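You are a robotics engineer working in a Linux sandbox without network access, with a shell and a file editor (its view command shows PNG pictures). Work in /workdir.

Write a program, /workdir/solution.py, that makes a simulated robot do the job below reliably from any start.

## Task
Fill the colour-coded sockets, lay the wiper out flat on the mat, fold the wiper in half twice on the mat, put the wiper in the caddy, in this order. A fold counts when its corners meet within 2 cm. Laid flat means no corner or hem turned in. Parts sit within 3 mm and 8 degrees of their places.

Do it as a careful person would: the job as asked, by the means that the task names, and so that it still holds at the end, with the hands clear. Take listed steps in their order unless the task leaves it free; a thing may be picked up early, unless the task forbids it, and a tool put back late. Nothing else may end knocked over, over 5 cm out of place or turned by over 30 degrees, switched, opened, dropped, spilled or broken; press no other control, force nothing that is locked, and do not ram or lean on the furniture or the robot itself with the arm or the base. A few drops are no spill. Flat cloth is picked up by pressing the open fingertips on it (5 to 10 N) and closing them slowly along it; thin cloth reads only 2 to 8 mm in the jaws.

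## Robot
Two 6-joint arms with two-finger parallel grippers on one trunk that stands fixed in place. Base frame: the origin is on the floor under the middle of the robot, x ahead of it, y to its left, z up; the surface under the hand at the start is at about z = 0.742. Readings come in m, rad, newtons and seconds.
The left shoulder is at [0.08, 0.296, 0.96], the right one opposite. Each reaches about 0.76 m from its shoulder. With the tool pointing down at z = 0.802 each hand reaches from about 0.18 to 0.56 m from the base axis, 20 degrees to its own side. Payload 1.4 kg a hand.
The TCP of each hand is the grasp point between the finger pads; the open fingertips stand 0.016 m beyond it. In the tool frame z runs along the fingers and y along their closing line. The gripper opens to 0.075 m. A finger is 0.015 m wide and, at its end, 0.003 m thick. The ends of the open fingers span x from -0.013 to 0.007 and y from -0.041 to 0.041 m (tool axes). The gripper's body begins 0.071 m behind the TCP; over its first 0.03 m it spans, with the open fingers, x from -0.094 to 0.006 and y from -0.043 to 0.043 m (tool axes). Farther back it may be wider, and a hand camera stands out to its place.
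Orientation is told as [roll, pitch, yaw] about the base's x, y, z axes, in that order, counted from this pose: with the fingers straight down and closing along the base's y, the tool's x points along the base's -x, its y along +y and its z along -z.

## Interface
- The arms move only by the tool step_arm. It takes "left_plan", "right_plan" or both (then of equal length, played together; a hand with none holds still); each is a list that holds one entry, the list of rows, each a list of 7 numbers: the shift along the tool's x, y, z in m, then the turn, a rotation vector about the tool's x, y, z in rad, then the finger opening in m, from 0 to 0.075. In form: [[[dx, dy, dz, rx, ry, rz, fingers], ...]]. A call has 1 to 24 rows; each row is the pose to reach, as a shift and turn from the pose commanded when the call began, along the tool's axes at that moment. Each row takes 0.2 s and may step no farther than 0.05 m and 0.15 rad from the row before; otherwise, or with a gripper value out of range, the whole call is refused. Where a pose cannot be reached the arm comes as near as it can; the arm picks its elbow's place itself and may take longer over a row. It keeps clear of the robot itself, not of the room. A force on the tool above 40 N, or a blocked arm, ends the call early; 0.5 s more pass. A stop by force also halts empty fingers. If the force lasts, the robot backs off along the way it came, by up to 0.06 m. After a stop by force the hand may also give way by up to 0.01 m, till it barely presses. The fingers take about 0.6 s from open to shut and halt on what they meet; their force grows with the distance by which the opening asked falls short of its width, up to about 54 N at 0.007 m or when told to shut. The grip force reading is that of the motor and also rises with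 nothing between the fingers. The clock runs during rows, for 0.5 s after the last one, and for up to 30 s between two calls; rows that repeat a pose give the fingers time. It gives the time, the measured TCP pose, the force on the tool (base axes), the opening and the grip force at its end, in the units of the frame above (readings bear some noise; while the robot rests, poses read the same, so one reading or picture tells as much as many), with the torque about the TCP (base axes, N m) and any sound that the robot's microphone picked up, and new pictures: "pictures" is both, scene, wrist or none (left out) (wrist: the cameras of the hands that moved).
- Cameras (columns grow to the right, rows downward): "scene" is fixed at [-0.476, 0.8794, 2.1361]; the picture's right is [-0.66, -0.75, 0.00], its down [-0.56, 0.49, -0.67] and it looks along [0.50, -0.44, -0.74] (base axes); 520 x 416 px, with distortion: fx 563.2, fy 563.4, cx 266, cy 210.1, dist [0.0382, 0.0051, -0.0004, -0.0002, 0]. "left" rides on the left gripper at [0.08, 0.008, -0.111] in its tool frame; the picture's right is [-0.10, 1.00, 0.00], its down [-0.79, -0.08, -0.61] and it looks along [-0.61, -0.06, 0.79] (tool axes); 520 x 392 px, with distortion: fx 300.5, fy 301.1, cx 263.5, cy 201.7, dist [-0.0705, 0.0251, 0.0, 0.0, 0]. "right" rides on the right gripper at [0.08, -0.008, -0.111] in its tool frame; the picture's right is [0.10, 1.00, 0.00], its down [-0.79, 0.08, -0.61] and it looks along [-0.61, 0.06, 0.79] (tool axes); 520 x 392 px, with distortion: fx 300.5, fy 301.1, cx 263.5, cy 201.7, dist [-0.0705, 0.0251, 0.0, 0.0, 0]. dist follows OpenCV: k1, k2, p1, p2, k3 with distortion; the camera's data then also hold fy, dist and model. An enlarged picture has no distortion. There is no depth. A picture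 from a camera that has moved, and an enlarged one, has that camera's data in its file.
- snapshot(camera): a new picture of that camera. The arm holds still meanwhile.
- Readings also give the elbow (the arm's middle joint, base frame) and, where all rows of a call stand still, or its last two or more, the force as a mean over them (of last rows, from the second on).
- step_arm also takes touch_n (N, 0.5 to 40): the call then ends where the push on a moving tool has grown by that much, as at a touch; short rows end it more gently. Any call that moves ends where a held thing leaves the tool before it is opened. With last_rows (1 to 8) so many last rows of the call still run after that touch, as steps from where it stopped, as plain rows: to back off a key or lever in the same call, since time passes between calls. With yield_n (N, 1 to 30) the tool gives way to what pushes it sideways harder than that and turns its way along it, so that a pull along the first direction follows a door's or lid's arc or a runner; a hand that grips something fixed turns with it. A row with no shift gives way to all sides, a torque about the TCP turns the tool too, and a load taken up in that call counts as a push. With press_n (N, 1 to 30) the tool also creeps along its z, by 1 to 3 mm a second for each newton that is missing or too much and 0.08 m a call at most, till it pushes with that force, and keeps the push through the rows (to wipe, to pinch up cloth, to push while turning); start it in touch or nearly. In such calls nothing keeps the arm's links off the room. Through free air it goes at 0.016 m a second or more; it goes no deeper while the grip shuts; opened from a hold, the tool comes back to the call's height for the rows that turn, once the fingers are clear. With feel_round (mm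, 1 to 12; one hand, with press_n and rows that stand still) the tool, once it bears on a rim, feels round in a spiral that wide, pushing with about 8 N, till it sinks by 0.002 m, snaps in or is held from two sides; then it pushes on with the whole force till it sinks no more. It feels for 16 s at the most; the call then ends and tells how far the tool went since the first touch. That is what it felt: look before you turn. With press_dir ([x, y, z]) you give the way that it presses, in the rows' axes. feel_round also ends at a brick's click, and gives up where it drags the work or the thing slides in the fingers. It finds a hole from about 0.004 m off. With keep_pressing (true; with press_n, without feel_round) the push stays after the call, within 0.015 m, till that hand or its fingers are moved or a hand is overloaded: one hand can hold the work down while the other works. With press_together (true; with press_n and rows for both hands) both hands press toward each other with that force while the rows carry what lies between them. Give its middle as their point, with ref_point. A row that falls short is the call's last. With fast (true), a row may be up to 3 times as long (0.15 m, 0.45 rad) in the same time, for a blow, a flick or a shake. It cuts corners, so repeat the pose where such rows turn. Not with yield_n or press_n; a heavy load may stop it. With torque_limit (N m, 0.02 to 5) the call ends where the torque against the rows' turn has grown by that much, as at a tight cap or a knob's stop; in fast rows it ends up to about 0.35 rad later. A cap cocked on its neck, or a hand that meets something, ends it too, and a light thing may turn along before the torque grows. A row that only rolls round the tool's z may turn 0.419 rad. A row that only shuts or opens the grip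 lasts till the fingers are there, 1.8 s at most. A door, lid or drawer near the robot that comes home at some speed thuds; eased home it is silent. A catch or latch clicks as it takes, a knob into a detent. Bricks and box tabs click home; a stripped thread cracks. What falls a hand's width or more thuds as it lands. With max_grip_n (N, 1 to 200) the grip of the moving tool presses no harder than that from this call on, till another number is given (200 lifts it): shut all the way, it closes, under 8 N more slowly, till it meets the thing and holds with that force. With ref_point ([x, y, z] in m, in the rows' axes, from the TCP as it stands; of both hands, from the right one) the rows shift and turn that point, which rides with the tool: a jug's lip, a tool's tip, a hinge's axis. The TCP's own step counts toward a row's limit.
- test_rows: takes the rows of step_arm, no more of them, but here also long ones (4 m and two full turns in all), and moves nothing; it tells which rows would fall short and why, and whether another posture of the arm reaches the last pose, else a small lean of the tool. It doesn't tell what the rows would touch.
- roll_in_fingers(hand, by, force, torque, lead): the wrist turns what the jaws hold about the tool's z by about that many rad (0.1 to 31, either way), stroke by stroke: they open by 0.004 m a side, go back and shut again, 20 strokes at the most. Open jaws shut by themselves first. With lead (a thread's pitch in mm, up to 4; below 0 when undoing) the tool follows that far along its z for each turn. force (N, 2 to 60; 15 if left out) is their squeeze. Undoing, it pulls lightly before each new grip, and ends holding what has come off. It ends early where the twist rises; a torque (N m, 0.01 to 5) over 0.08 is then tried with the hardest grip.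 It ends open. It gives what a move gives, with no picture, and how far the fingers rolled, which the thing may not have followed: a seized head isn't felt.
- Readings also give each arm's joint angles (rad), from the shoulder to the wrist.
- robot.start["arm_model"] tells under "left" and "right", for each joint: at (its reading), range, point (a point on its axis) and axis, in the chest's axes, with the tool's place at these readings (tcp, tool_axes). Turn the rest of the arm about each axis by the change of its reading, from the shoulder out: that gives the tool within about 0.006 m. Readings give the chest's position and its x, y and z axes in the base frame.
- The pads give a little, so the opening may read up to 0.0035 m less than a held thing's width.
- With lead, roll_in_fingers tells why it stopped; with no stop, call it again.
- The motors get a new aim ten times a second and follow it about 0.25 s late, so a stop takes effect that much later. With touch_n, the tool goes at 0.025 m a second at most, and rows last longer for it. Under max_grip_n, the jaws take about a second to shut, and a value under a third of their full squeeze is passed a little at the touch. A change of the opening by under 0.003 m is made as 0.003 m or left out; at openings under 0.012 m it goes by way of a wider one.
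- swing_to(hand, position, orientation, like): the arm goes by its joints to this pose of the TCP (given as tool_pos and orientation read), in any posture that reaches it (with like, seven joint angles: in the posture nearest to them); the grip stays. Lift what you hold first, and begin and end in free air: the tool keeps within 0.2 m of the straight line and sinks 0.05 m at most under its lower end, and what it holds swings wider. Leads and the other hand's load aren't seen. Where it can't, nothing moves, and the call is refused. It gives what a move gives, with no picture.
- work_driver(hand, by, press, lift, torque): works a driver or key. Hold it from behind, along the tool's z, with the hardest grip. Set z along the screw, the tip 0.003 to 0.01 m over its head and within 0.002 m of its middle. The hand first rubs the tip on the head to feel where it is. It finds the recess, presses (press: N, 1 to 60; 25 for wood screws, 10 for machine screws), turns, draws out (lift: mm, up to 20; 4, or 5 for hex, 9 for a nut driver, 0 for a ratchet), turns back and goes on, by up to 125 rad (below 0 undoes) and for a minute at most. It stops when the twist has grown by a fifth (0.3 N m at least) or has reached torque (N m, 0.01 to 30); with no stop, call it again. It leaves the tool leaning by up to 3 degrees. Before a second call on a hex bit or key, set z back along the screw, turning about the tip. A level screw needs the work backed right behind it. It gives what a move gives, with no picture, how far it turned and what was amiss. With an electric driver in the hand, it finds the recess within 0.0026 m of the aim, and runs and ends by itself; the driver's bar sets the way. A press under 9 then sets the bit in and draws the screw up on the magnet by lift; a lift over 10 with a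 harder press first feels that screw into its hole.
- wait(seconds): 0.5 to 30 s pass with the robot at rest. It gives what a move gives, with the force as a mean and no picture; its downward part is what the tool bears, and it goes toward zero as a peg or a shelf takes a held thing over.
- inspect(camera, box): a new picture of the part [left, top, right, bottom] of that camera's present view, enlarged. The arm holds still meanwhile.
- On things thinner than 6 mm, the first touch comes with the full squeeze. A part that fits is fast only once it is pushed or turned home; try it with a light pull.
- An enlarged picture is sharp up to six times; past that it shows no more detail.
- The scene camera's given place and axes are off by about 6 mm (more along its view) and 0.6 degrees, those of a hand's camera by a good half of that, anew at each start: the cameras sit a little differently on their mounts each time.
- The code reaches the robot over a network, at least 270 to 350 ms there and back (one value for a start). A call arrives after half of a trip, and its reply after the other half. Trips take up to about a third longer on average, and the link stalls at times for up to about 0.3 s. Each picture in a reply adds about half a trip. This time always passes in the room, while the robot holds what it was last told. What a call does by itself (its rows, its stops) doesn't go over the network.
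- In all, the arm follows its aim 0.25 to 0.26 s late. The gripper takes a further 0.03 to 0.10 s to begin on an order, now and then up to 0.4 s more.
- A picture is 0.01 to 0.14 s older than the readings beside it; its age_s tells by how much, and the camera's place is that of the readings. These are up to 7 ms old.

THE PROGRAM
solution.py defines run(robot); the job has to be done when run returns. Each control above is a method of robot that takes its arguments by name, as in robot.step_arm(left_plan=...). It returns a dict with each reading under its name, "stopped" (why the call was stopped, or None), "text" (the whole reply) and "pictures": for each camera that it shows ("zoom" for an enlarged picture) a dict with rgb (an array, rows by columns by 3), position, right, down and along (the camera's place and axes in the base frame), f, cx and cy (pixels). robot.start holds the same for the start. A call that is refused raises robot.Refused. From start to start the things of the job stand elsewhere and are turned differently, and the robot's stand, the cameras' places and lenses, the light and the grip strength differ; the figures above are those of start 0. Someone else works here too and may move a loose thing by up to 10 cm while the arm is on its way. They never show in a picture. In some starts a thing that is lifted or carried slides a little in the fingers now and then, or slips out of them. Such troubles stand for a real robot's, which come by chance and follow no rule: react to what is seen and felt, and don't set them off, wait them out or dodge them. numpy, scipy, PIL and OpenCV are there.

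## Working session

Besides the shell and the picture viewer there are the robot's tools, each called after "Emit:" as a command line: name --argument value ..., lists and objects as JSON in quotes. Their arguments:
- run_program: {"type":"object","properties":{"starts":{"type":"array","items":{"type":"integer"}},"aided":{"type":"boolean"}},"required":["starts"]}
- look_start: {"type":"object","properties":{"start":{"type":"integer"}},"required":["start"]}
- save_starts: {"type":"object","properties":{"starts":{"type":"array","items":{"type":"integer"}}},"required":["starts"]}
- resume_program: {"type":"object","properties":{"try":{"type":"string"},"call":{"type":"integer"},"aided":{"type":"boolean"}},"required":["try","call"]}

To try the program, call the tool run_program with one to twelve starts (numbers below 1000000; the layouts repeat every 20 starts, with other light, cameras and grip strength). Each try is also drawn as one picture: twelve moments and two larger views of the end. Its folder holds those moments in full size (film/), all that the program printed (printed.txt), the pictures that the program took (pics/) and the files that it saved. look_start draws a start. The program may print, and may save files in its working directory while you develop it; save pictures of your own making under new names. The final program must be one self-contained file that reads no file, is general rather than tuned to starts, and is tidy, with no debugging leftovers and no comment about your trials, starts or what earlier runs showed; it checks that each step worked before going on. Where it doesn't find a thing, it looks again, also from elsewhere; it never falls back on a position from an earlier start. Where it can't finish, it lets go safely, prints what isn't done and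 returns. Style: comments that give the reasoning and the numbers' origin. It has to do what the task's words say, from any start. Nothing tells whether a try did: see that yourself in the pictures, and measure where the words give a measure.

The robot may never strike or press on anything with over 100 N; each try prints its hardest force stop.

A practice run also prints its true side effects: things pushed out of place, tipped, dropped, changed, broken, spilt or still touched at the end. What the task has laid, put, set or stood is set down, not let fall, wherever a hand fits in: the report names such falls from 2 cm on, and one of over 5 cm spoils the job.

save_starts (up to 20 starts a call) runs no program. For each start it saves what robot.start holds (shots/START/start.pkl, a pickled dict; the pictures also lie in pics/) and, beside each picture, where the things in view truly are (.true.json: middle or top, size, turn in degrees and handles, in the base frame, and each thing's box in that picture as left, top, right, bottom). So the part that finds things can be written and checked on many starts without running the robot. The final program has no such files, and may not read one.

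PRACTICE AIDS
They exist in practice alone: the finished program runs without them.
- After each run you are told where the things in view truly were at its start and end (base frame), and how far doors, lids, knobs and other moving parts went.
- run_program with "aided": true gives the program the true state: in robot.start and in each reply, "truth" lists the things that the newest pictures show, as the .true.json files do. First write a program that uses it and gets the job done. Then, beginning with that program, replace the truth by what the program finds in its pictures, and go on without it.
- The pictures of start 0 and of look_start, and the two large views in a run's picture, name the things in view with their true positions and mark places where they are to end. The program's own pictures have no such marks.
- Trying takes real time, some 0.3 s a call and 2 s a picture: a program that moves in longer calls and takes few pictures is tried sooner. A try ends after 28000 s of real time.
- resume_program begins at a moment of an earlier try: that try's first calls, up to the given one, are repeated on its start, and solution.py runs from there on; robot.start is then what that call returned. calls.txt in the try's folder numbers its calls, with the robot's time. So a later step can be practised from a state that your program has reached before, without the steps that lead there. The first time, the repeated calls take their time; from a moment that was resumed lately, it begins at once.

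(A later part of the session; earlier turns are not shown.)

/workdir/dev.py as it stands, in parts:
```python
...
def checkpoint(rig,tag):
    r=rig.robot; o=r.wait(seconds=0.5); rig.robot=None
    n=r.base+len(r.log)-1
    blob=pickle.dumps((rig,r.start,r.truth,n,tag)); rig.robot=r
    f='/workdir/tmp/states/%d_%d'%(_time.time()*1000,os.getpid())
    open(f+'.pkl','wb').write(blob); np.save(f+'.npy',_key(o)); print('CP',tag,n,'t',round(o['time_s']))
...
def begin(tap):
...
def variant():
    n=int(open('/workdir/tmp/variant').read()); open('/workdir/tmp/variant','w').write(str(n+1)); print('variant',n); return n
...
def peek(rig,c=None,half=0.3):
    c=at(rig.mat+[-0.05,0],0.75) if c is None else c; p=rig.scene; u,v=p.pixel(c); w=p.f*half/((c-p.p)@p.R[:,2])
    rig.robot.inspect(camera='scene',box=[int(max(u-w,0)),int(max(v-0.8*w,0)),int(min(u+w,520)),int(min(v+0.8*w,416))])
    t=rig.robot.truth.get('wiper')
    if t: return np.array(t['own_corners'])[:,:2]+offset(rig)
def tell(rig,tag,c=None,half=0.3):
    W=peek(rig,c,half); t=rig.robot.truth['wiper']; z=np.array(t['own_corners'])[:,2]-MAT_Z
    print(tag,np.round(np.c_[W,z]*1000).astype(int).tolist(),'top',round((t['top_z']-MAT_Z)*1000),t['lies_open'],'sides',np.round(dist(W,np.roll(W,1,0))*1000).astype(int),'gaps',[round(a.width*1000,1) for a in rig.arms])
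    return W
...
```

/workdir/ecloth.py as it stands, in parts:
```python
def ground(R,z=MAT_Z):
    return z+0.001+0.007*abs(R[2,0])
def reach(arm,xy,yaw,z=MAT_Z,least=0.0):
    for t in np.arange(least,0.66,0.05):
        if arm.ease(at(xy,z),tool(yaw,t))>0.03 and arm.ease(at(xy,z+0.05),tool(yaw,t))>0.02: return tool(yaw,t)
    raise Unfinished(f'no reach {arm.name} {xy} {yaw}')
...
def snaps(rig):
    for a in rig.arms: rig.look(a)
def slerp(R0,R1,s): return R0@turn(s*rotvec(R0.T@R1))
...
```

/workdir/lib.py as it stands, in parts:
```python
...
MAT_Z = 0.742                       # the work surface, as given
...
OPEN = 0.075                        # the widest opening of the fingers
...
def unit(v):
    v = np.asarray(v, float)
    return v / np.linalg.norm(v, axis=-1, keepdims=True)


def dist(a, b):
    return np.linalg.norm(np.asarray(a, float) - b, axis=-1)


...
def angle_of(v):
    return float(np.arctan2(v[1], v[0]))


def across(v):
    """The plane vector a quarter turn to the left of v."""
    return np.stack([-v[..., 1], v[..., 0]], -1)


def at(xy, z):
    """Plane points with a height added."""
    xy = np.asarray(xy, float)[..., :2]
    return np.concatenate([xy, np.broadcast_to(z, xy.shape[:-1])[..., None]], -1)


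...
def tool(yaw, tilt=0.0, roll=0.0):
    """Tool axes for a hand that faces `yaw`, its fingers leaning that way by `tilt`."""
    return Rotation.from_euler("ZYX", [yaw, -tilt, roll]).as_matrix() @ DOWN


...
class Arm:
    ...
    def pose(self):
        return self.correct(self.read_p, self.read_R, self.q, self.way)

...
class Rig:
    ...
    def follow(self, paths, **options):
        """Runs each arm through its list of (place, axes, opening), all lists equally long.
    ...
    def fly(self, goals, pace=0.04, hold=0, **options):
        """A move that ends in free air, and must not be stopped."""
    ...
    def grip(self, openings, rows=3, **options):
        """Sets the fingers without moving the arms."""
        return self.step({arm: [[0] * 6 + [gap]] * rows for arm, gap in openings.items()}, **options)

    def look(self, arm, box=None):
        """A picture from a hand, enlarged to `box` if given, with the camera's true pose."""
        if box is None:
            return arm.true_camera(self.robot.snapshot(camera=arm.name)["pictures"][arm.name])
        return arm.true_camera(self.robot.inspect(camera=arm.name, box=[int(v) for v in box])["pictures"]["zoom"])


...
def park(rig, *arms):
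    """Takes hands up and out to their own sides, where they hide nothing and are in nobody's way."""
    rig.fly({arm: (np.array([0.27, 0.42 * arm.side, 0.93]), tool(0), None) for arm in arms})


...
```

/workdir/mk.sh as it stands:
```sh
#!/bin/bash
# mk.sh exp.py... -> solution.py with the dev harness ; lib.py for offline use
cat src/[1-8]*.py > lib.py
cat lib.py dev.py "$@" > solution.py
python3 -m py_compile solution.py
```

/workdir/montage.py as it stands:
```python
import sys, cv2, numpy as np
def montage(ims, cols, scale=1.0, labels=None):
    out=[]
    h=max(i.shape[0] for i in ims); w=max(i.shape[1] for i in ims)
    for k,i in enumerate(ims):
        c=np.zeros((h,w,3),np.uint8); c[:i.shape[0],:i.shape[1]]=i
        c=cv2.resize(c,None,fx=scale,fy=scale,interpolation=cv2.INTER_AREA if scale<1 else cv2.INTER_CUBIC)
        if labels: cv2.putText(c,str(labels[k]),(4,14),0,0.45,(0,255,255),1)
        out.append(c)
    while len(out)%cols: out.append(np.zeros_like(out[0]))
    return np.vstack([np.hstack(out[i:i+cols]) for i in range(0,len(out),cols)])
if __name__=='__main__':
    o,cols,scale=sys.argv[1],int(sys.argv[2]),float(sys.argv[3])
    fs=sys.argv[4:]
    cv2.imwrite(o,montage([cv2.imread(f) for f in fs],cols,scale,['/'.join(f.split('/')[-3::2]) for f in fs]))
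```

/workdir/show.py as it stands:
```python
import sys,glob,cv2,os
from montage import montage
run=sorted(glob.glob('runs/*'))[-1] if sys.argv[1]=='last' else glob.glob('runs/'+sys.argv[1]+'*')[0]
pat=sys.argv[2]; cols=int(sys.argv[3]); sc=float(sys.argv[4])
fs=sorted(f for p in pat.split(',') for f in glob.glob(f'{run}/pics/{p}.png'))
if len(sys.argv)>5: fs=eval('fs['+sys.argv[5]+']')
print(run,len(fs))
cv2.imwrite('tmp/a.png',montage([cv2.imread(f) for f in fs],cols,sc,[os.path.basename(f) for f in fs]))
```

```bash
cd /workdir && cat >> ecloth.py <<'E'
def pinch3(rig,goals,g0=0.04,force=7,n=10,z=MAT_Z):
    rig.fly({a:(at(xy,0.79),R,g0) for a,(xy,R) in goals.items()})
    rig.fly({a:(at(xy,ground(R,z)+0.01),R,g0) for a,(xy,R) in goals.items()},pace=0.015)
    P={}
    for a,(xy,R) in goals.items():
        p=at(xy+0.7*(xy-a.pose[0][:2]),ground(R,z))
        P[a]=[(p,R,g0,force*s) for s in (0,0.3,0.6,1,1)]+[(p,R,g0*(1-s),force) for s in np.linspace(0,1,n+1)[1:]]+[(p,R,0,force)]*3+[(p,R,0,force*s) for s in (0.5,0)]
    print('pinch',rig.follow(P),[(np.round((a.pose[0]-at(xy,MAT_Z))*1000).tolist(),a.width) for a,(xy,R) in goals.items()])
def arc(p0,p1,R0,R1,peak,zend,n=20):
    L=dist(p0,p1)/2; P=[]
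    for s in np.linspace(0,1,n+1)[1:]:
        k=(1-np.cos(np.pi*s))/2
        h=L*peak*(0.5*np.sin(np.pi*s)+0.5*(1-abs(2*k-1)))
        P.append((at(p0+k*(p1-p0),MAT_Z+0.005+zend*s+h),slerp(R0,R1,k),0))
    return P
E
cat > e3.py <<'E'
def experiment(tap):
    rig=begin(tap); r,l=rig.right,rig.left
    v=variant()
    W=peek(rig); g0=0.04
    G={};E={}
    for a,far,near in ((l,W[3],W[0]),(r,W[2],W[1])):
        src,dst=(far,near) if v in(0,2) else (near,far)
        d=unit(dst-src); n=np.array([0,-a.side])
        if v<2:
            xy=src+d*(g0/2+0.007)+n*0.015; R=reach(a,xy,-np.pi/2*a.side); goal=dst-d*(g0/2+0.007)+n*0.015
            R1=reach(a,goal,-np.pi/2*a.side)
        else:
            xy=src+d*0.015+n*(g0/2+0.007); R=reach(a,xy,0); goal=dst-d*0.015+n*(g0/2+0.007); R1=tool(0,0.5)
        G[a]=(xy,R); E[a]=[xy,goal,R,R1]
    if v<2: pinch3(rig,G,g0)
    else:
        pinch3(rig,{l:G[l]},g0); E[l][0]=E[l][0]-[0,g0]
        rig.fly({l:(at(E[l][0],MAT_Z+0.008),G[l][1],0)},pace=0.01)
        tell(rig,'one')
        pinch3(rig,{r:G[r]},g0)
        E[l][0]=E[l][0]+[0,g0/2]; E[r][0]=E[r][0]+[0,g0/2]
        E[l][1]=E[l][1]-[0,g0/2]; E[r][1]=E[r][1]+[0,g0/2]
        rig.fly({a:(at(E[a][0],MAT_Z+0.008),G[a][1],0) for a in E},pace=0.01)
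    tell(rig,'pinched')
    P={a:arc(*e,0.8,0.012) for a,e in E.items()}
    print(rig.follow({a:p[:10] for a,p in P.items()})); tell(rig,'mid')
    print(rig.follow({a:p[10:] for a,p in P.items()})); tell(rig,'over'); snaps(rig)
    rig.grip({l:0.04,r:0.04},rows=4); snaps(rig)
    rig.fly({a:(at(p1,0.80),R1,None) for a,(p0,p1,R0,R1) in E.items()},pace=0.015)
    park(rig,l,r); tell(rig,'folded')
    rig.fly({r:(at(rig.mat+[-0.15,0],0.93),tool(0.5),OPEN)}); rig.look(r); park(rig,r)
    checkpoint(rig,'fold1')
E
./mk.sh ecloth.py e3.py; echo 0 > tmp/variant
```

```text
(no output)
```

Emit:
resume_program --try "010_start0" --call 62 --aided true

```text
start 0: the program ran to its end; ended at 122 s after 15 calls; force stops 0; side effects: none; picture: runs/014_start0/film.png
truly, at the start (base frame, m): oil dropper middle [0.234, 0.334, 0.782], turned 131.0 degrees; tip brush middle [0.233, 0.413, 0.776], turned 118.0 degrees; green gauge middle [0.215, 0.179, 0.773], turned -56.0 degrees; red gauge middle [0.249, 0.243, 0.773], turned -59.0 degrees; wax stick middle [0.323, 0.478, 0.771], turned -139.0 degrees; wiper middle [0.451, -0.362, 0.742], its own corners [[0.273, -0.248, 0.744], [0.298, -0.513, 0.742], [0.635, -0.481, 0.741], [0.603, -0.205, 0.743]], 99% lying open; mat top [0.42, -0.07, 0.742], turned -90.0 degrees; caddy top [0.488, 0.275, 0.744], turned -90.0 degrees; caddy middle [0.46, 0.275, 0.752], turned -90.0 degrees
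truly, at the end (base frame, m): oil dropper middle [0.234, 0.334, 0.782], turned 131.0 degrees; tip brush middle [0.233, 0.413, 0.776], turned 118.0 degrees; green gauge middle [0.215, 0.179, 0.773], turned -56.0 degrees; red gauge middle [0.249, 0.243, 0.773], turned -59.0 degrees; wax stick middle [0.323, 0.478, 0.771], turned -139.0 degrees; wiper middle [0.294, -0.033, 0.745], its own corners [[0.225, 0.106, 0.743], [0.221, -0.17, 0.744], [0.279, -0.173, 0.746], [0.264, 0.104, 0.746]], 47% lying open; mat top [0.42, -0.07, 0.742], turned -90.0 degrees; caddy top [0.488, 0.275, 0.744], turned -90.0 degrees; caddy middle [0.46, 0.275, 0.752], turned -90.0 degrees
variant 0
pinch None [([-0.0, 1.0, 3.0], 0.0024), ([1.0, -1.0, 5.0], 0.0024)]
pinched [[231, 100, 2], [227, -176, 2], [534, -175, 1], [536, 100, 1]] top 15 0.95 sides [305 276 307 275] gaps [2.4, 2.4]
None
mid [[231, 100, 2], [227, -176, 2], [392, -178, 106], [388, 100, 106]] top 133 0.55 sides [157 276 165 278] gaps [2.4, 2.4]
a row fell short
over [[231, 100, 2], [227, -176, 2], [273, -178, 40], [263, 97, 32]] top 67 0.47 sides [ 32 276  46 275] gaps [2.4, 2.4]
Traceback (most recent call last):
  File "solution.py", line 682, in run
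    try: experiment(tap)
         ~~~~~~~~~~^^^^^
  File "solution.py", line 754, in experiment
    rig.fly({a:(at(p1,0.80),R1,None) for a,(p0,p1,R0,R1) in E.items()},pace=0.015)
    ~~~~~~~^^^^^^^^^^^^^^^^^^^^^^^^^^^^^^^^^^^^^^^^^^^^^^^^^^^^^^^^^^^^^^^^^^^^^^^
  File "solution.py", line 412, in fly
    raise Unfinished(f"a move was cut short: {stopped}")
<run_path>.Unfinished: a move was cut short: a row fell short
```

Emit:
resume_program --try "010_start0" --call 62 --aided true

```text
start 0: the program ran to its end; ended at 98 s after 2 calls; force stops 0; side effects: none; picture: runs/015_start0/film.png
truly, at the start (base frame, m): oil dropper middle [0.234, 0.334, 0.782], turned 131.0 degrees; tip brush middle [0.233, 0.413, 0.776], turned 118.0 degrees; green gauge middle [0.215, 0.179, 0.773], turned -56.0 degrees; red gauge middle [0.249, 0.243, 0.773], turned -59.0 degrees; wax stick middle [0.323, 0.478, 0.771], turned -139.0 degrees; wiper middle [0.451, -0.362, 0.742], its own corners [[0.273, -0.248, 0.744], [0.298, -0.513, 0.742], [0.635, -0.481, 0.741], [0.603, -0.205, 0.743]], 99% lying open; mat top [0.42, -0.07, 0.742], turned -90.0 degrees; caddy top [0.488, 0.275, 0.744], turned -90.0 degrees; caddy middle [0.46, 0.275, 0.752], turned -90.0 degrees
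truly, at the end (base frame, m): oil dropper middle [0.234, 0.334, 0.782], turned 131.0 degrees; tip brush middle [0.233, 0.413, 0.776], turned 118.0 degrees; green gauge middle [0.215, 0.179, 0.773], turned -56.0 degrees; red gauge middle [0.249, 0.243, 0.773], turned -59.0 degrees; wax stick middle [0.323, 0.478, 0.771], turned -139.0 degrees; wiper middle [0.375, -0.032, 0.743], its own corners [[0.209, 0.103, 0.744], [0.211, -0.173, 0.744], [0.544, -0.17, 0.743], [0.544, 0.108, 0.743]], 100% lying open; mat top [0.42, -0.07, 0.742], turned -90.0 degrees; caddy top [0.488, 0.275, 0.744], turned -90.0 degrees; caddy middle [0.46, 0.275, 0.752], turned -90.0 degrees
variant 1
Traceback (most recent call last):
  File "solution.py", line 740, in experiment
    if v<2: pinch3(rig,G,g0)
            ~~~~~~^^^^^^^^^^
  File "solution.py", line 712, in pinch3
    rig.fly({a:(at(xy,0.79),R,g0) for a,(xy,R) in goals.items()})
    ~~~~~~~^^^^^^^^^^^^^^^^^^^^^^^^^^^^^^^^^^^^^^^^^^^^^^^^^^^^^^
  File "solution.py", line 412, in fly
    raise Unfinished(f"a move was cut short: {stopped}")
<run_path>.Unfinished: a move was cut short: a row fell short
```

Emit:
resume_program --try "010_start0" --call 62 --aided true

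```text
start 0: the program ran to its end; ended at 106 s after 4 calls; force stops 0; side effects: shift cloth is still touched; picture: runs/016_start0/film.png
truly, at the start (base frame, m): oil dropper middle [0.234, 0.334, 0.782], turned 131.0 degrees; tip brush middle [0.233, 0.413, 0.776], turned 118.0 degrees; green gauge middle [0.215, 0.179, 0.773], turned -56.0 degrees; red gauge middle [0.249, 0.243, 0.773], turned -59.0 degrees; wax stick middle [0.323, 0.478, 0.771], turned -139.0 degrees; wiper middle [0.451, -0.362, 0.742], its own corners [[0.273, -0.248, 0.744], [0.298, -0.513, 0.742], [0.635, -0.481, 0.741], [0.603, -0.205, 0.743]], 99% lying open; mat top [0.42, -0.07, 0.742], turned -90.0 degrees; caddy top [0.488, 0.275, 0.744], turned -90.0 degrees; caddy middle [0.46, 0.275, 0.752], turned -90.0 degrees
truly, at the end (base frame, m): oil dropper middle [0.234, 0.334, 0.782], turned 131.0 degrees; tip brush middle [0.233, 0.413, 0.776], turned 118.0 degrees; green gauge middle [0.215, 0.179, 0.773], turned -56.0 degrees; red gauge middle [0.249, 0.243, 0.773], turned -59.0 degrees; wax stick middle [0.323, 0.478, 0.771], turned -139.0 degrees; wiper middle [0.38, -0.026, 0.743], its own corners [[0.209, 0.104, 0.744], [0.219, -0.172, 0.744], [0.557, -0.153, 0.743], [0.544, 0.095, 0.743]], 98% lying open; mat top [0.42, -0.07, 0.742], turned -90.0 degrees; caddy top [0.488, 0.275, 0.744], turned -90.0 degrees; caddy middle [0.46, 0.275, 0.752], turned -90.0 degrees; leaflet middle [0.769, 0.01, 0.873], turned -90.0 degrees
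variant 2
pinch None [([-0.0, 0.0, 6.0], 0.0022)]
Traceback (most recent call last):
  File "solution.py", line 410, in fly
    stopped = self.move(goals, pace, hold, **options)
  File "solution.py", line 406, in move
    return self.follow(self.line(goals, pace, hold), **options)
           ~~~~~~~~~~~^^^^^^^^^^^^^^^^^^^^^^^^^^^^^^^^^^^^^^^^^
  File "solution.py", line 371, in follow
    raise Unfinished(f"the {arm.name} hand can't reach {np.round(p, 3)}")
<run_path>.Unfinished: the left hand can't reach [0.534 0.043 0.749]
```

```bash
cd /workdir && python3 - <<'E'
import pickle
for r in ('014_start0','015_start0'):
  L=pickle.load(open(f'runs/{r}/log.pkl','rb'))
  for n,k,o in L:
    if 'short' in o['text']: print(r,n,o['left_tool_pos'],o['right_tool_pos'],o['left_joint angles'],o['right_joint angles'],o['text'][o['text'].find('chest axes')+60:][:900])
E
python3 show.py 014 '*' 4 0.9 2:
```

```text
014_start0 step_arm [0.2503, 0.0892, 0.8057] [0.2634, -0.16, 0.8121] [0.913, 0.394, 0.0, 2.089, 0.658, 1.545, -0.639] [0.73, 0.262, 0.0, 2.253, 0.654, 1.559, -0.853] 0]]
014_start0 step_arm [0.242, 0.088, 0.81] [0.2598, -0.159, 0.8123] [0.934, 0.37, 0.0, 2.103, 0.668, 1.539, -0.618] [0.742, 0.253, 0.0, 2.264, 0.651, 1.56, -0.843] 0]]
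015_start0 step_arm [0.2326, 0.0911, 0.8091] [0.2389, -0.1648, 0.8105] [0.951, 0.349, 0.0, 2.138, 0.654, 1.536, -0.595] [0.775, 0.197, 0.0, 2.346, 0.621, 1.557, -0.775] 0]]
runs/014_start0 6
```

View /workdir/tmp/a.png

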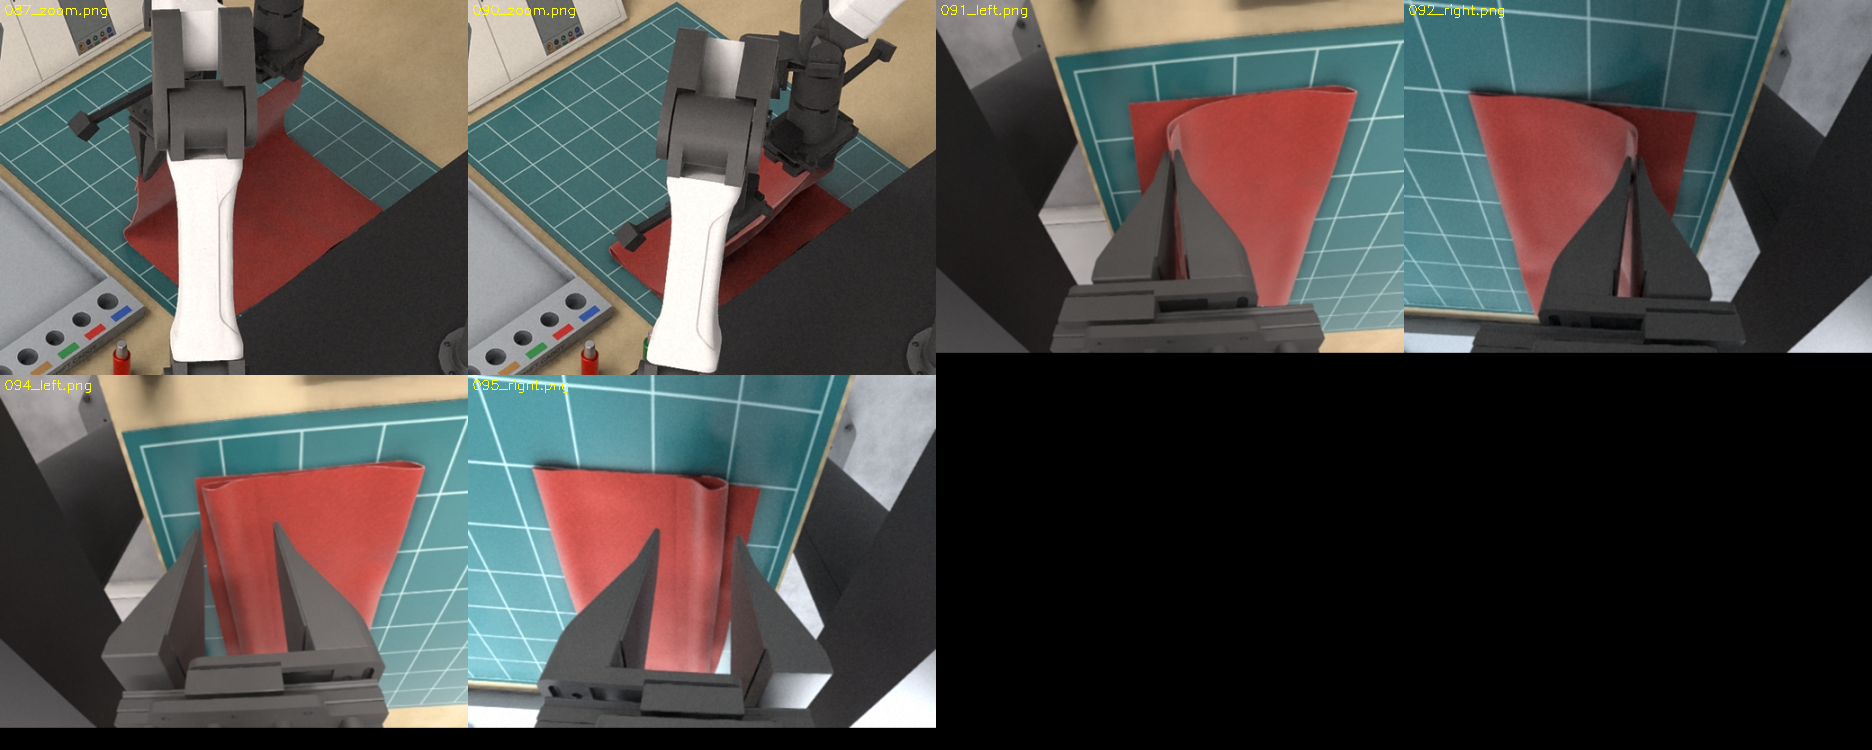

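```bash
cd /workdir && python3 - <<'E'
import pickle
for r in ('014_start0','015_start0'):
  L=pickle.load(open(f'runs/{r}/log.pkl','rb'))
  for n,k,o in L:
    if 'short' in o['text']: print(r,n,[l for l in o['text'].split('\n') if 'short' in l],o['stopped'],list(o.keys()))
E
```

```text
014_start0 step_arm ['right hand out of reach, approached as far as the arm can: row 7 (row 7: the arm would meet the other arm; short by 0.012 m and 0.0 rad)'] None ['stopped', 'text', 'time_s', 'left_tool_pos', 'left_orientation', 'left_ft_force', 'left_torque', 'left_finger_gap', 'left_grasp_force', 'left_joint angles', 'left_elbow', 'right_tool_pos', 'right_orientation', 'right_ft_force', 'right_torque', 'right_finger_gap', 'right_grasp_force', 'right_joint angles', 'right_elbow', 'right hand out of reach, approached as far as the arm can', "left joints allow a turn about the tool's z of", "right joints allow a turn about the tool's z of", 'chest position', 'chest axes', 'truth', 'pictures']
014_start0 step_arm ['right hand out of reach, approached as far as the arm can: row 1 (row 1: the arm would meet the other arm; short by 0.009 m and 0.0 rad)'] None ['stopped', 'text', 'time_s', 'left_tool_pos', 'left_orientation', 'left_ft_force', 'left_torque', 'left_finger_gap', 'left_grasp_force', 'left_joint angles', 'left_elbow', 'right_tool_pos', 'right_orientation', 'right_ft_force', 'right_torque', 'right_finger_gap', 'right_grasp_force', 'right_joint angles', 'right_elbow', 'right hand out of reach, approached as far as the arm can', "left joints allow a turn about the tool's z of", "right joints allow a turn about the tool's z of", 'chest position', 'chest axes', 'truth', 'pictures']
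015_start0 step_arm ['right hand out of reach, approached as far as the arm can: row 14 (row 14: the arm would meet the other arm; short by 0.005 m and 0.035 rad)'] None ['stopped', 'text', 'time_s', 'left_tool_pos', 'left_orientation', 'left_ft_force', 'left_torque', 'left_finger_gap', 'left_grasp_force', 'left_joint angles', 'left_elbow', 'right_tool_pos', 'right_orientation', 'right_ft_force', 'right_torque', 'right_finger_gap', 'right_grasp_force', 'right_joint angles', 'right_elbow', 'right hand out of reach, approached as far as the arm can', "left joints allow a turn about the tool's z of", "right joints allow a turn about the tool's z of", 'chest position', 'chest axes', 'truth', 'pictures']
```

```bash
cd /workdir && cat >> ecloth.py <<'E'
def view(rig,a,xy,z=0.93,yaw=0.5):
    rig.fly({a:(at(xy,z),tool(yaw),OPEN)}); c=rig.look(a); park(rig,a); return c
def laypath(p0,d,L,R,zend=0.006,extra=0.03,n=16):
    """from hanging at p0 (xy) along d"""
    P=[]
    for s in np.linspace(0,1,n+1)[1:]:
        P.append((at(p0+d*s*(L+extra),MAT_Z+zend+(L+0.012-zend)*(1-s)),R,0))
    return P
E
cat > e5.py <<'E'
def experiment(tap):
    rig=begin(tap); r,l=rig.right,rig.left
    v=variant()
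    W=peek(rig); g0=0.04
    G={}
    if v==0:
        for a,far,near in ((l,W[3],W[0]),(r,W[2],W[1])):
            xy=(far+near)/2+np.array([0,-a.side])*0.025; G[a]=(xy,tool(-np.pi/2*a.side,0.35))
    else:
        G[r]=(W.mean(0),tool(np.pi/2,0.1))
    pinch3(rig,G,g0); tell(rig,'pinched')
    L=0.169-g0/2
    rig.fly({a:(at(xy,MAT_Z+L+0.012),R,0) for a,(xy,R) in G.items()},pace=0.012)
    rig.fly({a:(at(xy+[0.08,0],MAT_Z+L+0.012),R,0) for a,(xy,R) in G.items()},pace=0.012,hold=3); tell(rig,'up')
    P={a:laypath(xy+[0.08,0],np.array([-1,0]),L,R) for a,(xy,R) in G.items()}
    print(rig.follow(P)); tell(rig,'down'); snaps(rig)
    rig.grip({a:0.04 for a in G},rows=4); snaps(rig)
    rig.fly({a:(p[-1][0]+[0,0,0.06],p[-1][1],None) for a,p in P.items()},pace=0.015)
    park(rig,l,r); tell(rig,'folded')
    view(rig,r,rig.mat+[-0.1,0])
    checkpoint(rig,'fold1')
E
./mk.sh ecloth.py e5.py; echo 0 > tmp/variant
```

```text
(no output)
```

Emit:
resume_program --try "010_start0" --call 62 --aided true

```text
start 0: the program ran to its end; ended at 134 s after 22 calls; force stops 0; side effects: none; picture: runs/017_start0/film.png
truly, at the start (base frame, m): oil dropper middle [0.234, 0.334, 0.782], turned 131.0 degrees; tip brush middle [0.233, 0.413, 0.776], turned 118.0 degrees; green gauge middle [0.215, 0.179, 0.773], turned -56.0 degrees; red gauge middle [0.249, 0.243, 0.773], turned -59.0 degrees; wax stick middle [0.323, 0.478, 0.771], turned -139.0 degrees; wiper middle [0.451, -0.362, 0.742], its own corners [[0.273, -0.248, 0.744], [0.298, -0.513, 0.742], [0.635, -0.481, 0.741], [0.603, -0.205, 0.743]], 99% lying open; mat top [0.42, -0.07, 0.742], turned -90.0 degrees; caddy top [0.488, 0.275, 0.744], turned -90.0 degrees; caddy middle [0.46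, 0.275, 0.752], turned -90.0 degrees
truly, at the end (base frame, m): oil dropper middle [0.234, 0.334, 0.782], turned 131.0 degrees; tip brush middle [0.233, 0.413, 0.776], turned 118.0 degrees; red gauge middle [0.249, 0.243, 0.773], turned -59.0 degrees; wax stick middle [0.323, 0.478, 0.771], turned -139.0 degrees; wiper middle [0.356, -0.032, 0.744], its own corners [[0.43, 0.107, 0.743], [0.436, -0.169, 0.743], [0.44, -0.17, 0.745], [0.436, 0.109, 0.743]], 51% lying open; mat top [0.42, -0.07, 0.742], turned -90.0 degrees; caddy middle [0.46, 0.275, 0.752], turned -90.0 degrees
variant 0
pinch None [([-1.0, 2.0, 4.0], 0.0019), ([0.0, -0.0, 5.0], 0.0019)]
pinched [[231, 99, 2], [231, -178, 2], [536, -176, 1], [534, 104, 1]] top 16 0.93 sides [303 277 305 280] gaps [1.9, 1.9]
up [[463, 98, 5], [462, -174, 1], [467, -177, 1], [469, 102, 4]] top 172 0.06 sides [  7 272   6 279] gaps [1.9, 1.9]
None
down [[436, 101, 1], [441, -175, 1], [445, -176, 3], [442, 103, 2]] top 21 0.5 sides [  6 276   4 279] gaps [1.9, 1.9]
folded [[436, 101, 1], [442, -175, 1], [446, -176, 3], [442, 103, 1]] top 11 0.51 sides [  6 276   4 279] gaps [39.8, 39.8]
CP fold1 84 t 134
```

Emit:
resume_program --try "010_start0" --call 62 --aided true

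```text
start 0: the program ran to its end; ended at 114 s after 6 calls; force stops 0; side effects: shift cloth is still touched; picture: runs/018_start0/film.png
truly, at the start (base frame, m): oil dropper middle [0.234, 0.334, 0.782], turned 131.0 degrees; tip brush middle [0.233, 0.413, 0.776], turned 118.0 degrees; green gauge middle [0.215, 0.179, 0.773], turned -56.0 degrees; red gauge middle [0.249, 0.243, 0.773], turned -59.0 degrees; wax stick middle [0.323, 0.478, 0.771], turned -139.0 degrees; wiper middle [0.451, -0.362, 0.742], its own corners [[0.273, -0.248, 0.744], [0.298, -0.513, 0.742], [0.635, -0.481, 0.741], [0.603, -0.205, 0.743]], 99% lying open; mat top [0.42, -0.07, 0.742], turned -90.0 degrees; caddy top [0.488, 0.275, 0.744], turned -90.0 degrees; caddy middle [0.46, 0.275, 0.752], turned -90.0 degrees
truly, at the end (base frame, m): oil dropper middle [0.234, 0.334, 0.782], turned 131.0 degrees; tip brush middle [0.233, 0.413, 0.776], turned 118.0 degrees; green gauge middle [0.215, 0.179, 0.773], turned -56.0 degrees; red gauge middle [0.249, 0.243, 0.773], turned -59.0 degrees; wax stick middle [0.323, 0.478, 0.771], turned -139.0 degrees; wiper middle [0.372, -0.033, 0.807], its own corners [[0.355, 0.066, 0.743], [0.339, -0.147, 0.743], [0.4, -0.132, 0.743], [0.423, 0.08, 0.743]], 23% lying open; caddy top [0.488, 0.275, 0.744], turned -90.0 degrees; caddy middle [0.46, 0.275, 0.752], turned -90.0 degrees; leaflet middle [0.769, 0.01, 0.873], turned -90.0 degrees
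variant 1
pinch None [([-0.0, -2.0, 3.0], 0.0022)]
pinched [[222, 89, 2], [224, -171, 2], [540, -172, 1], [541, 95, 1]] top 16 0.92 sides [319 260 316 267] gaps [74.9, 2.2]
Traceback (most recent call last):
  File "solution.py", line 410, in fly
    stopped = self.move(goals, pace, hold, **options)
  File "solution.py", line 406, in move
    return self.follow(self.line(goals, pace, hold), **options)
           ~~~~~~~~~~~^^^^^^^^^^^^^^^^^^^^^^^^^^^^^^^^^^^^^^^^^
  File "solution.py", line 371, in follow
    raise Unfinished(f"the {arm.name} hand can't reach {np.round(p, 3)}")
<run_path>.Unfinished: the right hand can't reach [ 0.463 -0.039  0.903]
```

```bash
cd /workdir && python3 show.py 017 '*' 4 0.8 '-8:'
```

```text
runs/017_start0 8
```

View /workdir/tmp/a.png

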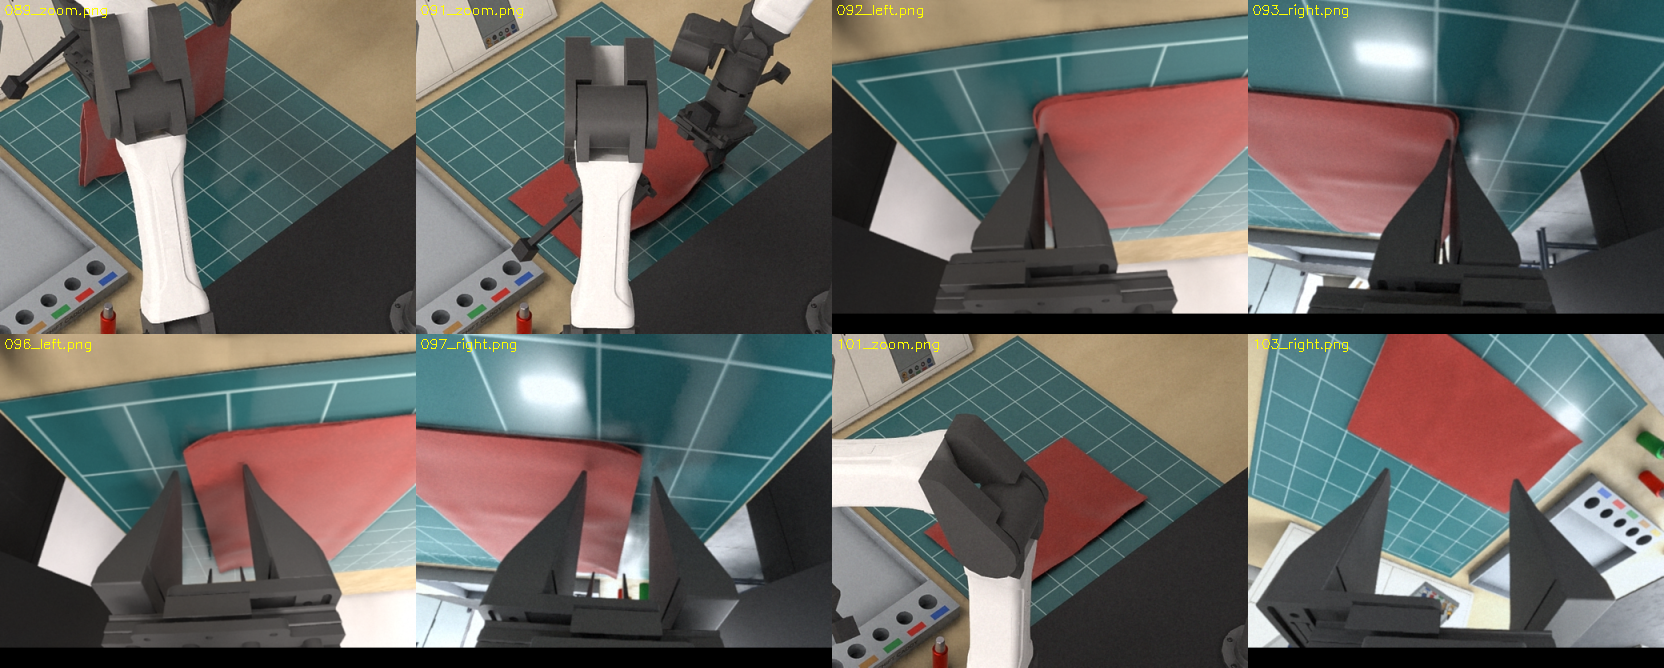

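```bash
cd /workdir && cat >> ecloth.py <<'E'
def slide(rig,arm,a,yaw0,b,yaw1,F=3,gap=OPEN,tilt=None):
    R0=reach(arm,a,yaw0) if tilt is None else tool(yaw0,tilt); R1=reach(arm,b,yaw1) if tilt is None else tool(yaw1,tilt)
    rig.fly({arm:(at(a,0.79),R0,gap)}); rig.fly({arm:(at(a,ground(R0)+0.01),R0,gap)},pace=0.015)
    P=[(at(a,ground(R0)),R0,gap,F*s) for s in (0,0.5,1,1)]
    n=int(max(dist(a,b)/0.015,abs(yaw1-yaw0)/0.08))+1
    for s in np.linspace(0,1,n+1)[1:]:
        R=slerp(R0,R1,s); P.append((at(a+s*(b-a),ground(R)),R,gap,F))
    P+=[P[-1]]*2
    print('slide',rig.follow({arm:P}),np.round((arm.pose[0]-at(b,MAT_Z))*1000),arm.force)
    rig.fly({arm:(at(b,0.79),R1,gap)},pace=0.015)
E
cat > e6.py <<'E'
def experiment(tap):
    rig=begin(tap); r,l=rig.right,rig.left
    v=variant()
    W=peek(rig); g0=0.05
    c=W.mean(0)-[0.08,0]
    if v==0:
        G={r:(c,tool(0,0.15))}; d=np.array([0,1.0]); pre=-0.06*d
    else:
        b=np.array([0.39,-0.02])
        slide(rig,r,c,0,b,np.pi/2); park(rig,r); W=tell(rig,'turned')
        u=unit(W[0]+W[3]-W[1]-W[2]); n=across(u)*np.sign(across(u)[1]); c=W.mean(0)
        G={l:(c-n*0.02,tool(angle_of(-n),0.55)),r:(c-n*0.14,tool(angle_of(n),0.55))}; d=u*-np.sign(u[0]); pre=-0.06*d
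    pinch3(rig,G,g0); tell(rig,'pinched'); snaps(rig)
    L=0.14-g0/2
    rig.fly({a:(at(xy,MAT_Z+L+0.012),R,0) for a,(xy,R) in G.items()},pace=0.012)
    rig.fly({a:(at(xy+pre,MAT_Z+L+0.012),R,0) for a,(xy,R) in G.items()},pace=0.012,hold=3); tell(rig,'up')
    P={a:laypath(xy+pre,d,L,R,zend=0.008) for a,(xy,R) in G.items()}
    print(rig.follow(P)); tell(rig,'down'); snaps(rig)
    rig.grip({a:0.05 for a in G},rows=4)
    rig.fly({a:(p[-1][0]+[0,0,0.06],p[-1][1],None) for a,p in P.items()},pace=0.015)
    park(rig,l,r); tell(rig,'folded')
    view(rig,r,rig.mat+[-0.1,0],0.88)
    checkpoint(rig,'fold2')
E
./mk.sh ecloth.py e6.py; echo 0 > tmp/variant
```

```text
(no output)
```

Emit:
resume_program --try "017_start0" --call 84 --aided true

```text
start 0: the program ran to its end; ended at 182 s after 22 calls; force stops 0; side effects: none; picture: runs/019_start0/film.png
truly, at the start (base frame, m): oil dropper middle [0.234, 0.334, 0.782], turned 131.0 degrees; tip brush middle [0.233, 0.413, 0.776], turned 118.0 degrees; green gauge middle [0.215, 0.179, 0.773], turned -56.0 degrees; red gauge middle [0.249, 0.243, 0.773], turned -59.0 degrees; wax stick middle [0.323, 0.478, 0.771], turned -139.0 degrees; wiper middle [0.451, -0.362, 0.742], its own corners [[0.273, -0.248, 0.744], [0.298, -0.513, 0.742], [0.635, -0.481, 0.741], [0.603, -0.205, 0.743]], 99% lying open; mat top [0.42, -0.07, 0.742], turned -90.0 degrees; caddy top [0.488, 0.275, 0.744], turned -90.0 degrees; caddy middle [0.46, 0.275, 0.752], turned -90.0 degrees
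truly, at the end (base frame, m): oil dropper middle [0.234, 0.334, 0.782], turned 131.0 degrees; tip brush middle [0.233, 0.413, 0.776], turned 118.0 degrees; green gauge middle [0.215, 0.179, 0.773], turned -56.0 degrees; red gauge middle [0.249, 0.243, 0.773], turned -59.0 degrees; wax stick middle [0.323, 0.478, 0.771], turned -139.0 degrees; wiper middle [0.351, 0.005, 0.751], its own corners [[0.4, -0.039, 0.743], [0.425, -0.06, 0.758], [0.425, -0.064, 0.76], [0.407, -0.029, 0.743]], 25% lying open; mat top [0.42, -0.07, 0.742], turned -90.0 degrees; caddy middle [0.46, 0.275, 0.752], turned -90.0 degrees
variant 0
pinch None [([0.0, -0.0, 4.0], 0.0026)]
pinched [[421, 95, 1], [434, -163, 1], [437, -165, 3], [422, 87, 3]] top 45 0.43 sides [  8 258   4 252] gaps [39.8, 2.6]
up [[401, -51, 1], [423, -85, 3], [417, -91, 8], [412, -53, 6]] top 147 0.11 sides [11 40  8 38] gaps [39.8, 2.6]
None
down [[406, -45, 1], [431, -65, 13], [430, -70, 13], [413, -35, 1]] top 44 0.23 sides [12 32  5 39] gaps [39.8, 2.6]
folded [[406, -45, 1], [431, -66, 16], [431, -70, 18], [413, -35, 1]] top 32 0.25 sides [12 33  4 39] gaps [39.8, 49.9]
CP fold2 106 t 181
```

Emit:
resume_program --try "017_start0" --call 84 --aided true

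```text
start 0: the program ran to its end; ended at 197 s after 29 calls; force stops 0; side effects: none; picture: runs/020_start0/film.png
truly, at the start (base frame, m): oil dropper middle [0.234, 0.334, 0.782], turned 131.0 degrees; tip brush middle [0.233, 0.413, 0.776], turned 118.0 degrees; green gauge middle [0.215, 0.179, 0.773], turned -56.0 degrees; red gauge middle [0.249, 0.243, 0.773], turned -59.0 degrees; wax stick middle [0.323, 0.478, 0.771], turned -139.0 degrees; wiper middle [0.451, -0.362, 0.742], its own corners [[0.273, -0.248, 0.744], [0.298, -0.513, 0.742], [0.635, -0.481, 0.741], [0.603, -0.205, 0.743]], 99% lying open; mat top [0.42, -0.07, 0.742], turned -90.0 degrees; caddy top [0.488, 0.275, 0.744], turned -90.0 degrees; caddy middle [0.46, 0.275, 0.752], turned -90.0 degrees
truly, at the end (base frame, m): oil dropper middle [0.234, 0.334, 0.782], turned 131.0 degrees; tip brush middle [0.233, 0.413, 0.776], turned 118.0 degrees; red gauge middle [0.249, 0.243, 0.773], turned -59.0 degrees; wax stick middle [0.323, 0.478, 0.771], turned -139.0 degrees; wiper middle [0.356, -0.025, 0.747], its own corners [[0.421, 0.028, 0.744], [0.449, 0.048, 0.743], [0.451, 0.049, 0.744], [0.418, 0.033, 0.743]], 29% lying open; mat top [0.42, -0.07, 0.742], turned -90.0 degrees; caddy middle [0.46, 0.275, 0.752], turned -90.0 degrees
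variant 1
slide None [-0. -6.  3.] [ 0.4 -1.   4.6]
turned [[258, 58, 1], [534, 41, 1], [535, 44, 3], [257, 64, 1]] top 8 0.52 sides [  6 277   3 279] gaps [39.8, 74.9]
pinch None [([1.0, -0.0, 7.0], 0.0029), ([-0.0, 1.0, 6.0], 0.0029)]
pinched [[272, 49, 1], [519, 42, 1], [520, 45, 3], [272, 51, 2]] top 20 0.44 sides [  2 247   3 248] gaps [2.9, 2.9]
up [[428, 25, 1], [434, 50, 1], [470, 49, 1], [427, 28, 2]] top 139 0.08 sides [ 3 26 36 48] gaps [2.9, 2.9]
None
down [[415, 30, 2], [438, 53, 1], [439, 56, 2], [412, 35, 1]] top 27 0.27 sides [ 6 33  3 34] gaps [2.9, 2.9]
folded [[427, 22, 2], [455, 42, 1], [457, 43, 2], [424, 27, 1]] top 26 0.29 sides [ 6 34  2 37] gaps [50.4, 50.4]
CP fold2 113 t 196
```

```bash
cd /workdir && python3 - <<'E'
import glob,cv2
from montage import montage
fs=[]
for r in ('019_start0','020_start0'):
    f=sorted(glob.glob(f'runs/{r}/pics/*.png')); print([x[-12:-4] for x in f]); f=[x for x in f if r=='020_start0' or 'left' not in x]
    fs+= f[1:] if r=='019_start0' else f[3:]
fs=[f for f in fs]
cv2.imwrite('tmp/a.png',montage([cv2.imread(f) for f in fs],5,0.72,[f[5:8]+f[-14:] for f in fs]))
E
```

```text
['108_zoom', '113_zoom', '114_left', '15_right', '118_zoom', '121_zoom', '122_left', '23_right', '128_zoom', '30_right']
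['108_zoom', '116_zoom', '122_zoom', '123_left', '24_right', '127_zoom', '130_zoom', '131_left', '32_right', '136_zoom', '39_right']
```

View /workdir/tmp/a.png

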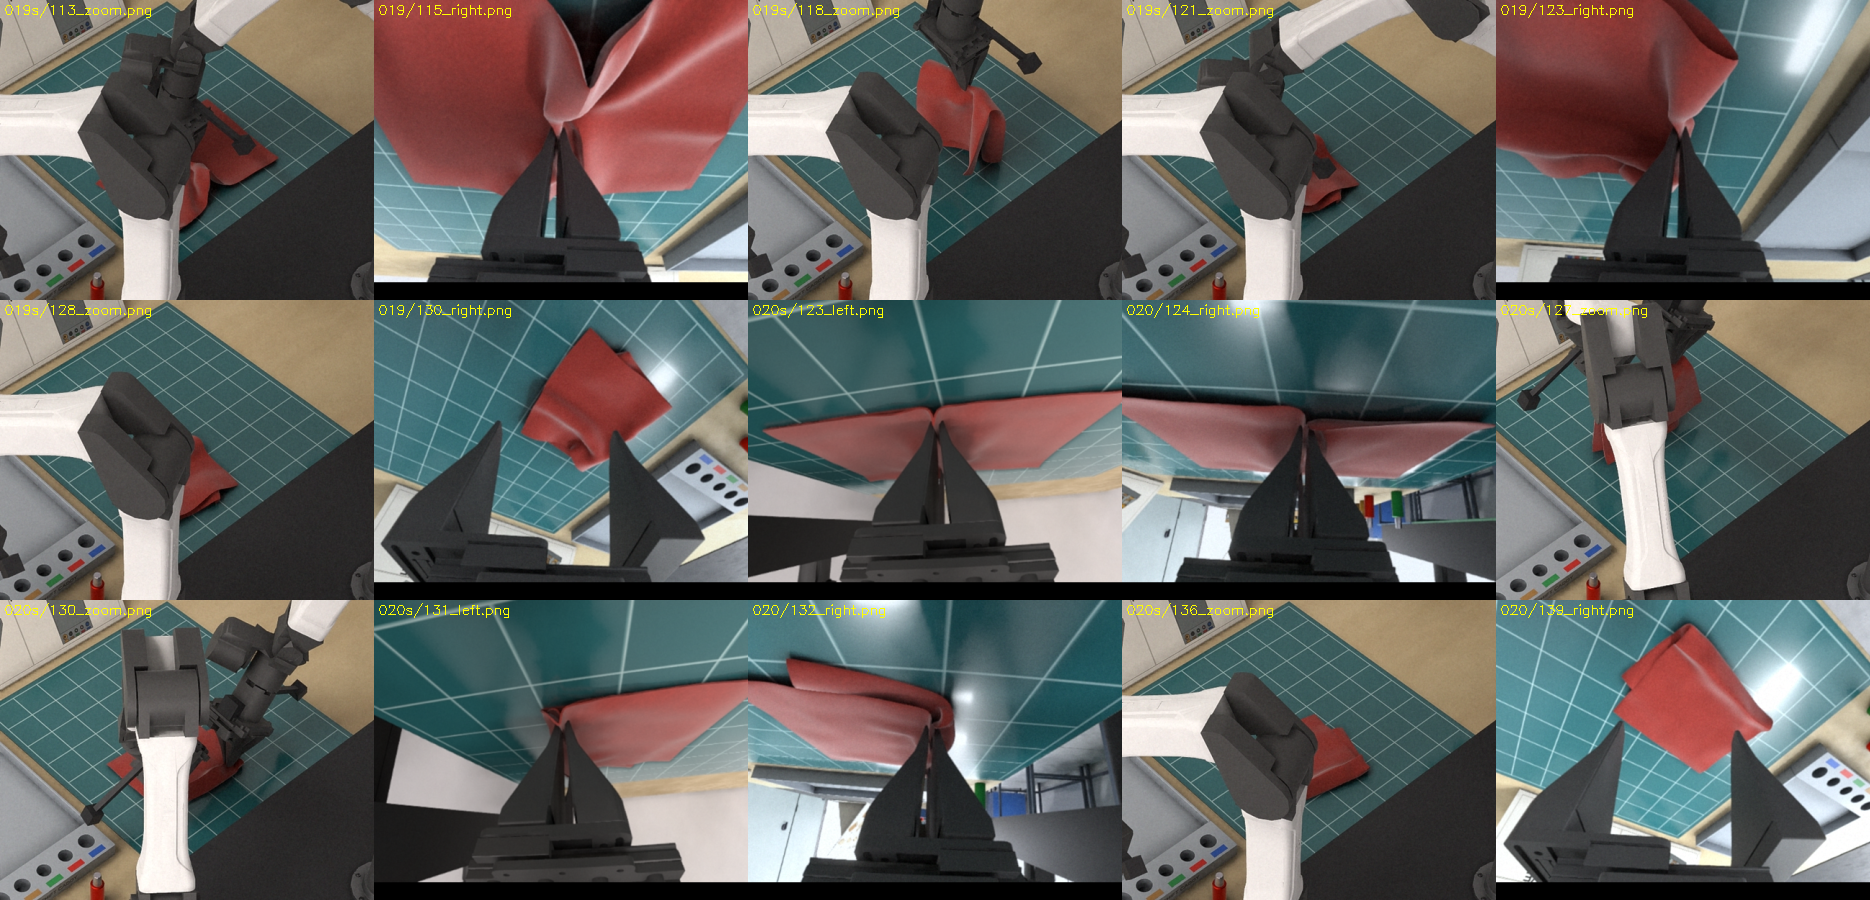

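```bash
cd /workdir && cat > e6.py <<'E'
def experiment(tap):
    rig=begin(tap); r,l=rig.right,rig.left
    v=variant()
    W=peek(rig)
    if rig.tag=='fold1':
        c=W.mean(0)-[0.08,0]; b=np.array([0.39,-0.02])
        slide(rig,r,c,0,b,np.pi/2); park(rig,r); W=tell(rig,'turned'); checkpoint(rig,'turned')
    g0,tilt,i0,i1=[(0.05,0.55,0.02,0.14),(0.04,0.45,0.015,0.15),(0.06,0.55,0.02,0.14)][v]
    u=unit(W[0]+W[3]-W[1]-W[2]); n=across(u)*np.sign(across(u)[1]); c=W.mean(0)
    G={l:(c-n*i0,tool(angle_of(-n),tilt)),r:(c-n*i1,tool(angle_of(n),tilt))}; d=u*-np.sign(u[0]); pre=-0.06*d
    pinch3(rig,G,g0); tell(rig,'pinched'); snaps(rig)
    L=0.135
    rig.fly({a:(at(xy,MAT_Z+L+0.02),R,0) for a,(xy,R) in G.items()},pace=0.012); tell(rig,'up0')
    rig.fly({a:(at(xy+pre,MAT_Z+L+0.02),R,0) for a,(xy,R) in G.items()},pace=0.012,hold=3); tell(rig,'up'); snaps(rig)
    P={a:laypath(xy+pre,d,L,R,zend=0.012) for a,(xy,R) in G.items()}
    print(rig.follow(P)); tell(rig,'down'); snaps(rig)
    rig.grip({a:0.05 for a in G},rows=4)
    rig.fly({a:(p[-1][0]+[0,0,0.06],p[-1][1],None) for a,p in P.items()},pace=0.015)
    park(rig,l,r); tell(rig,'folded')
    view(rig,r,rig.mat+[-0.1,0],0.88)
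    checkpoint(rig,'fold2')
E
./mk.sh ecloth.py e6.py; echo 0 > tmp/variant
```

```text
(no output)
```

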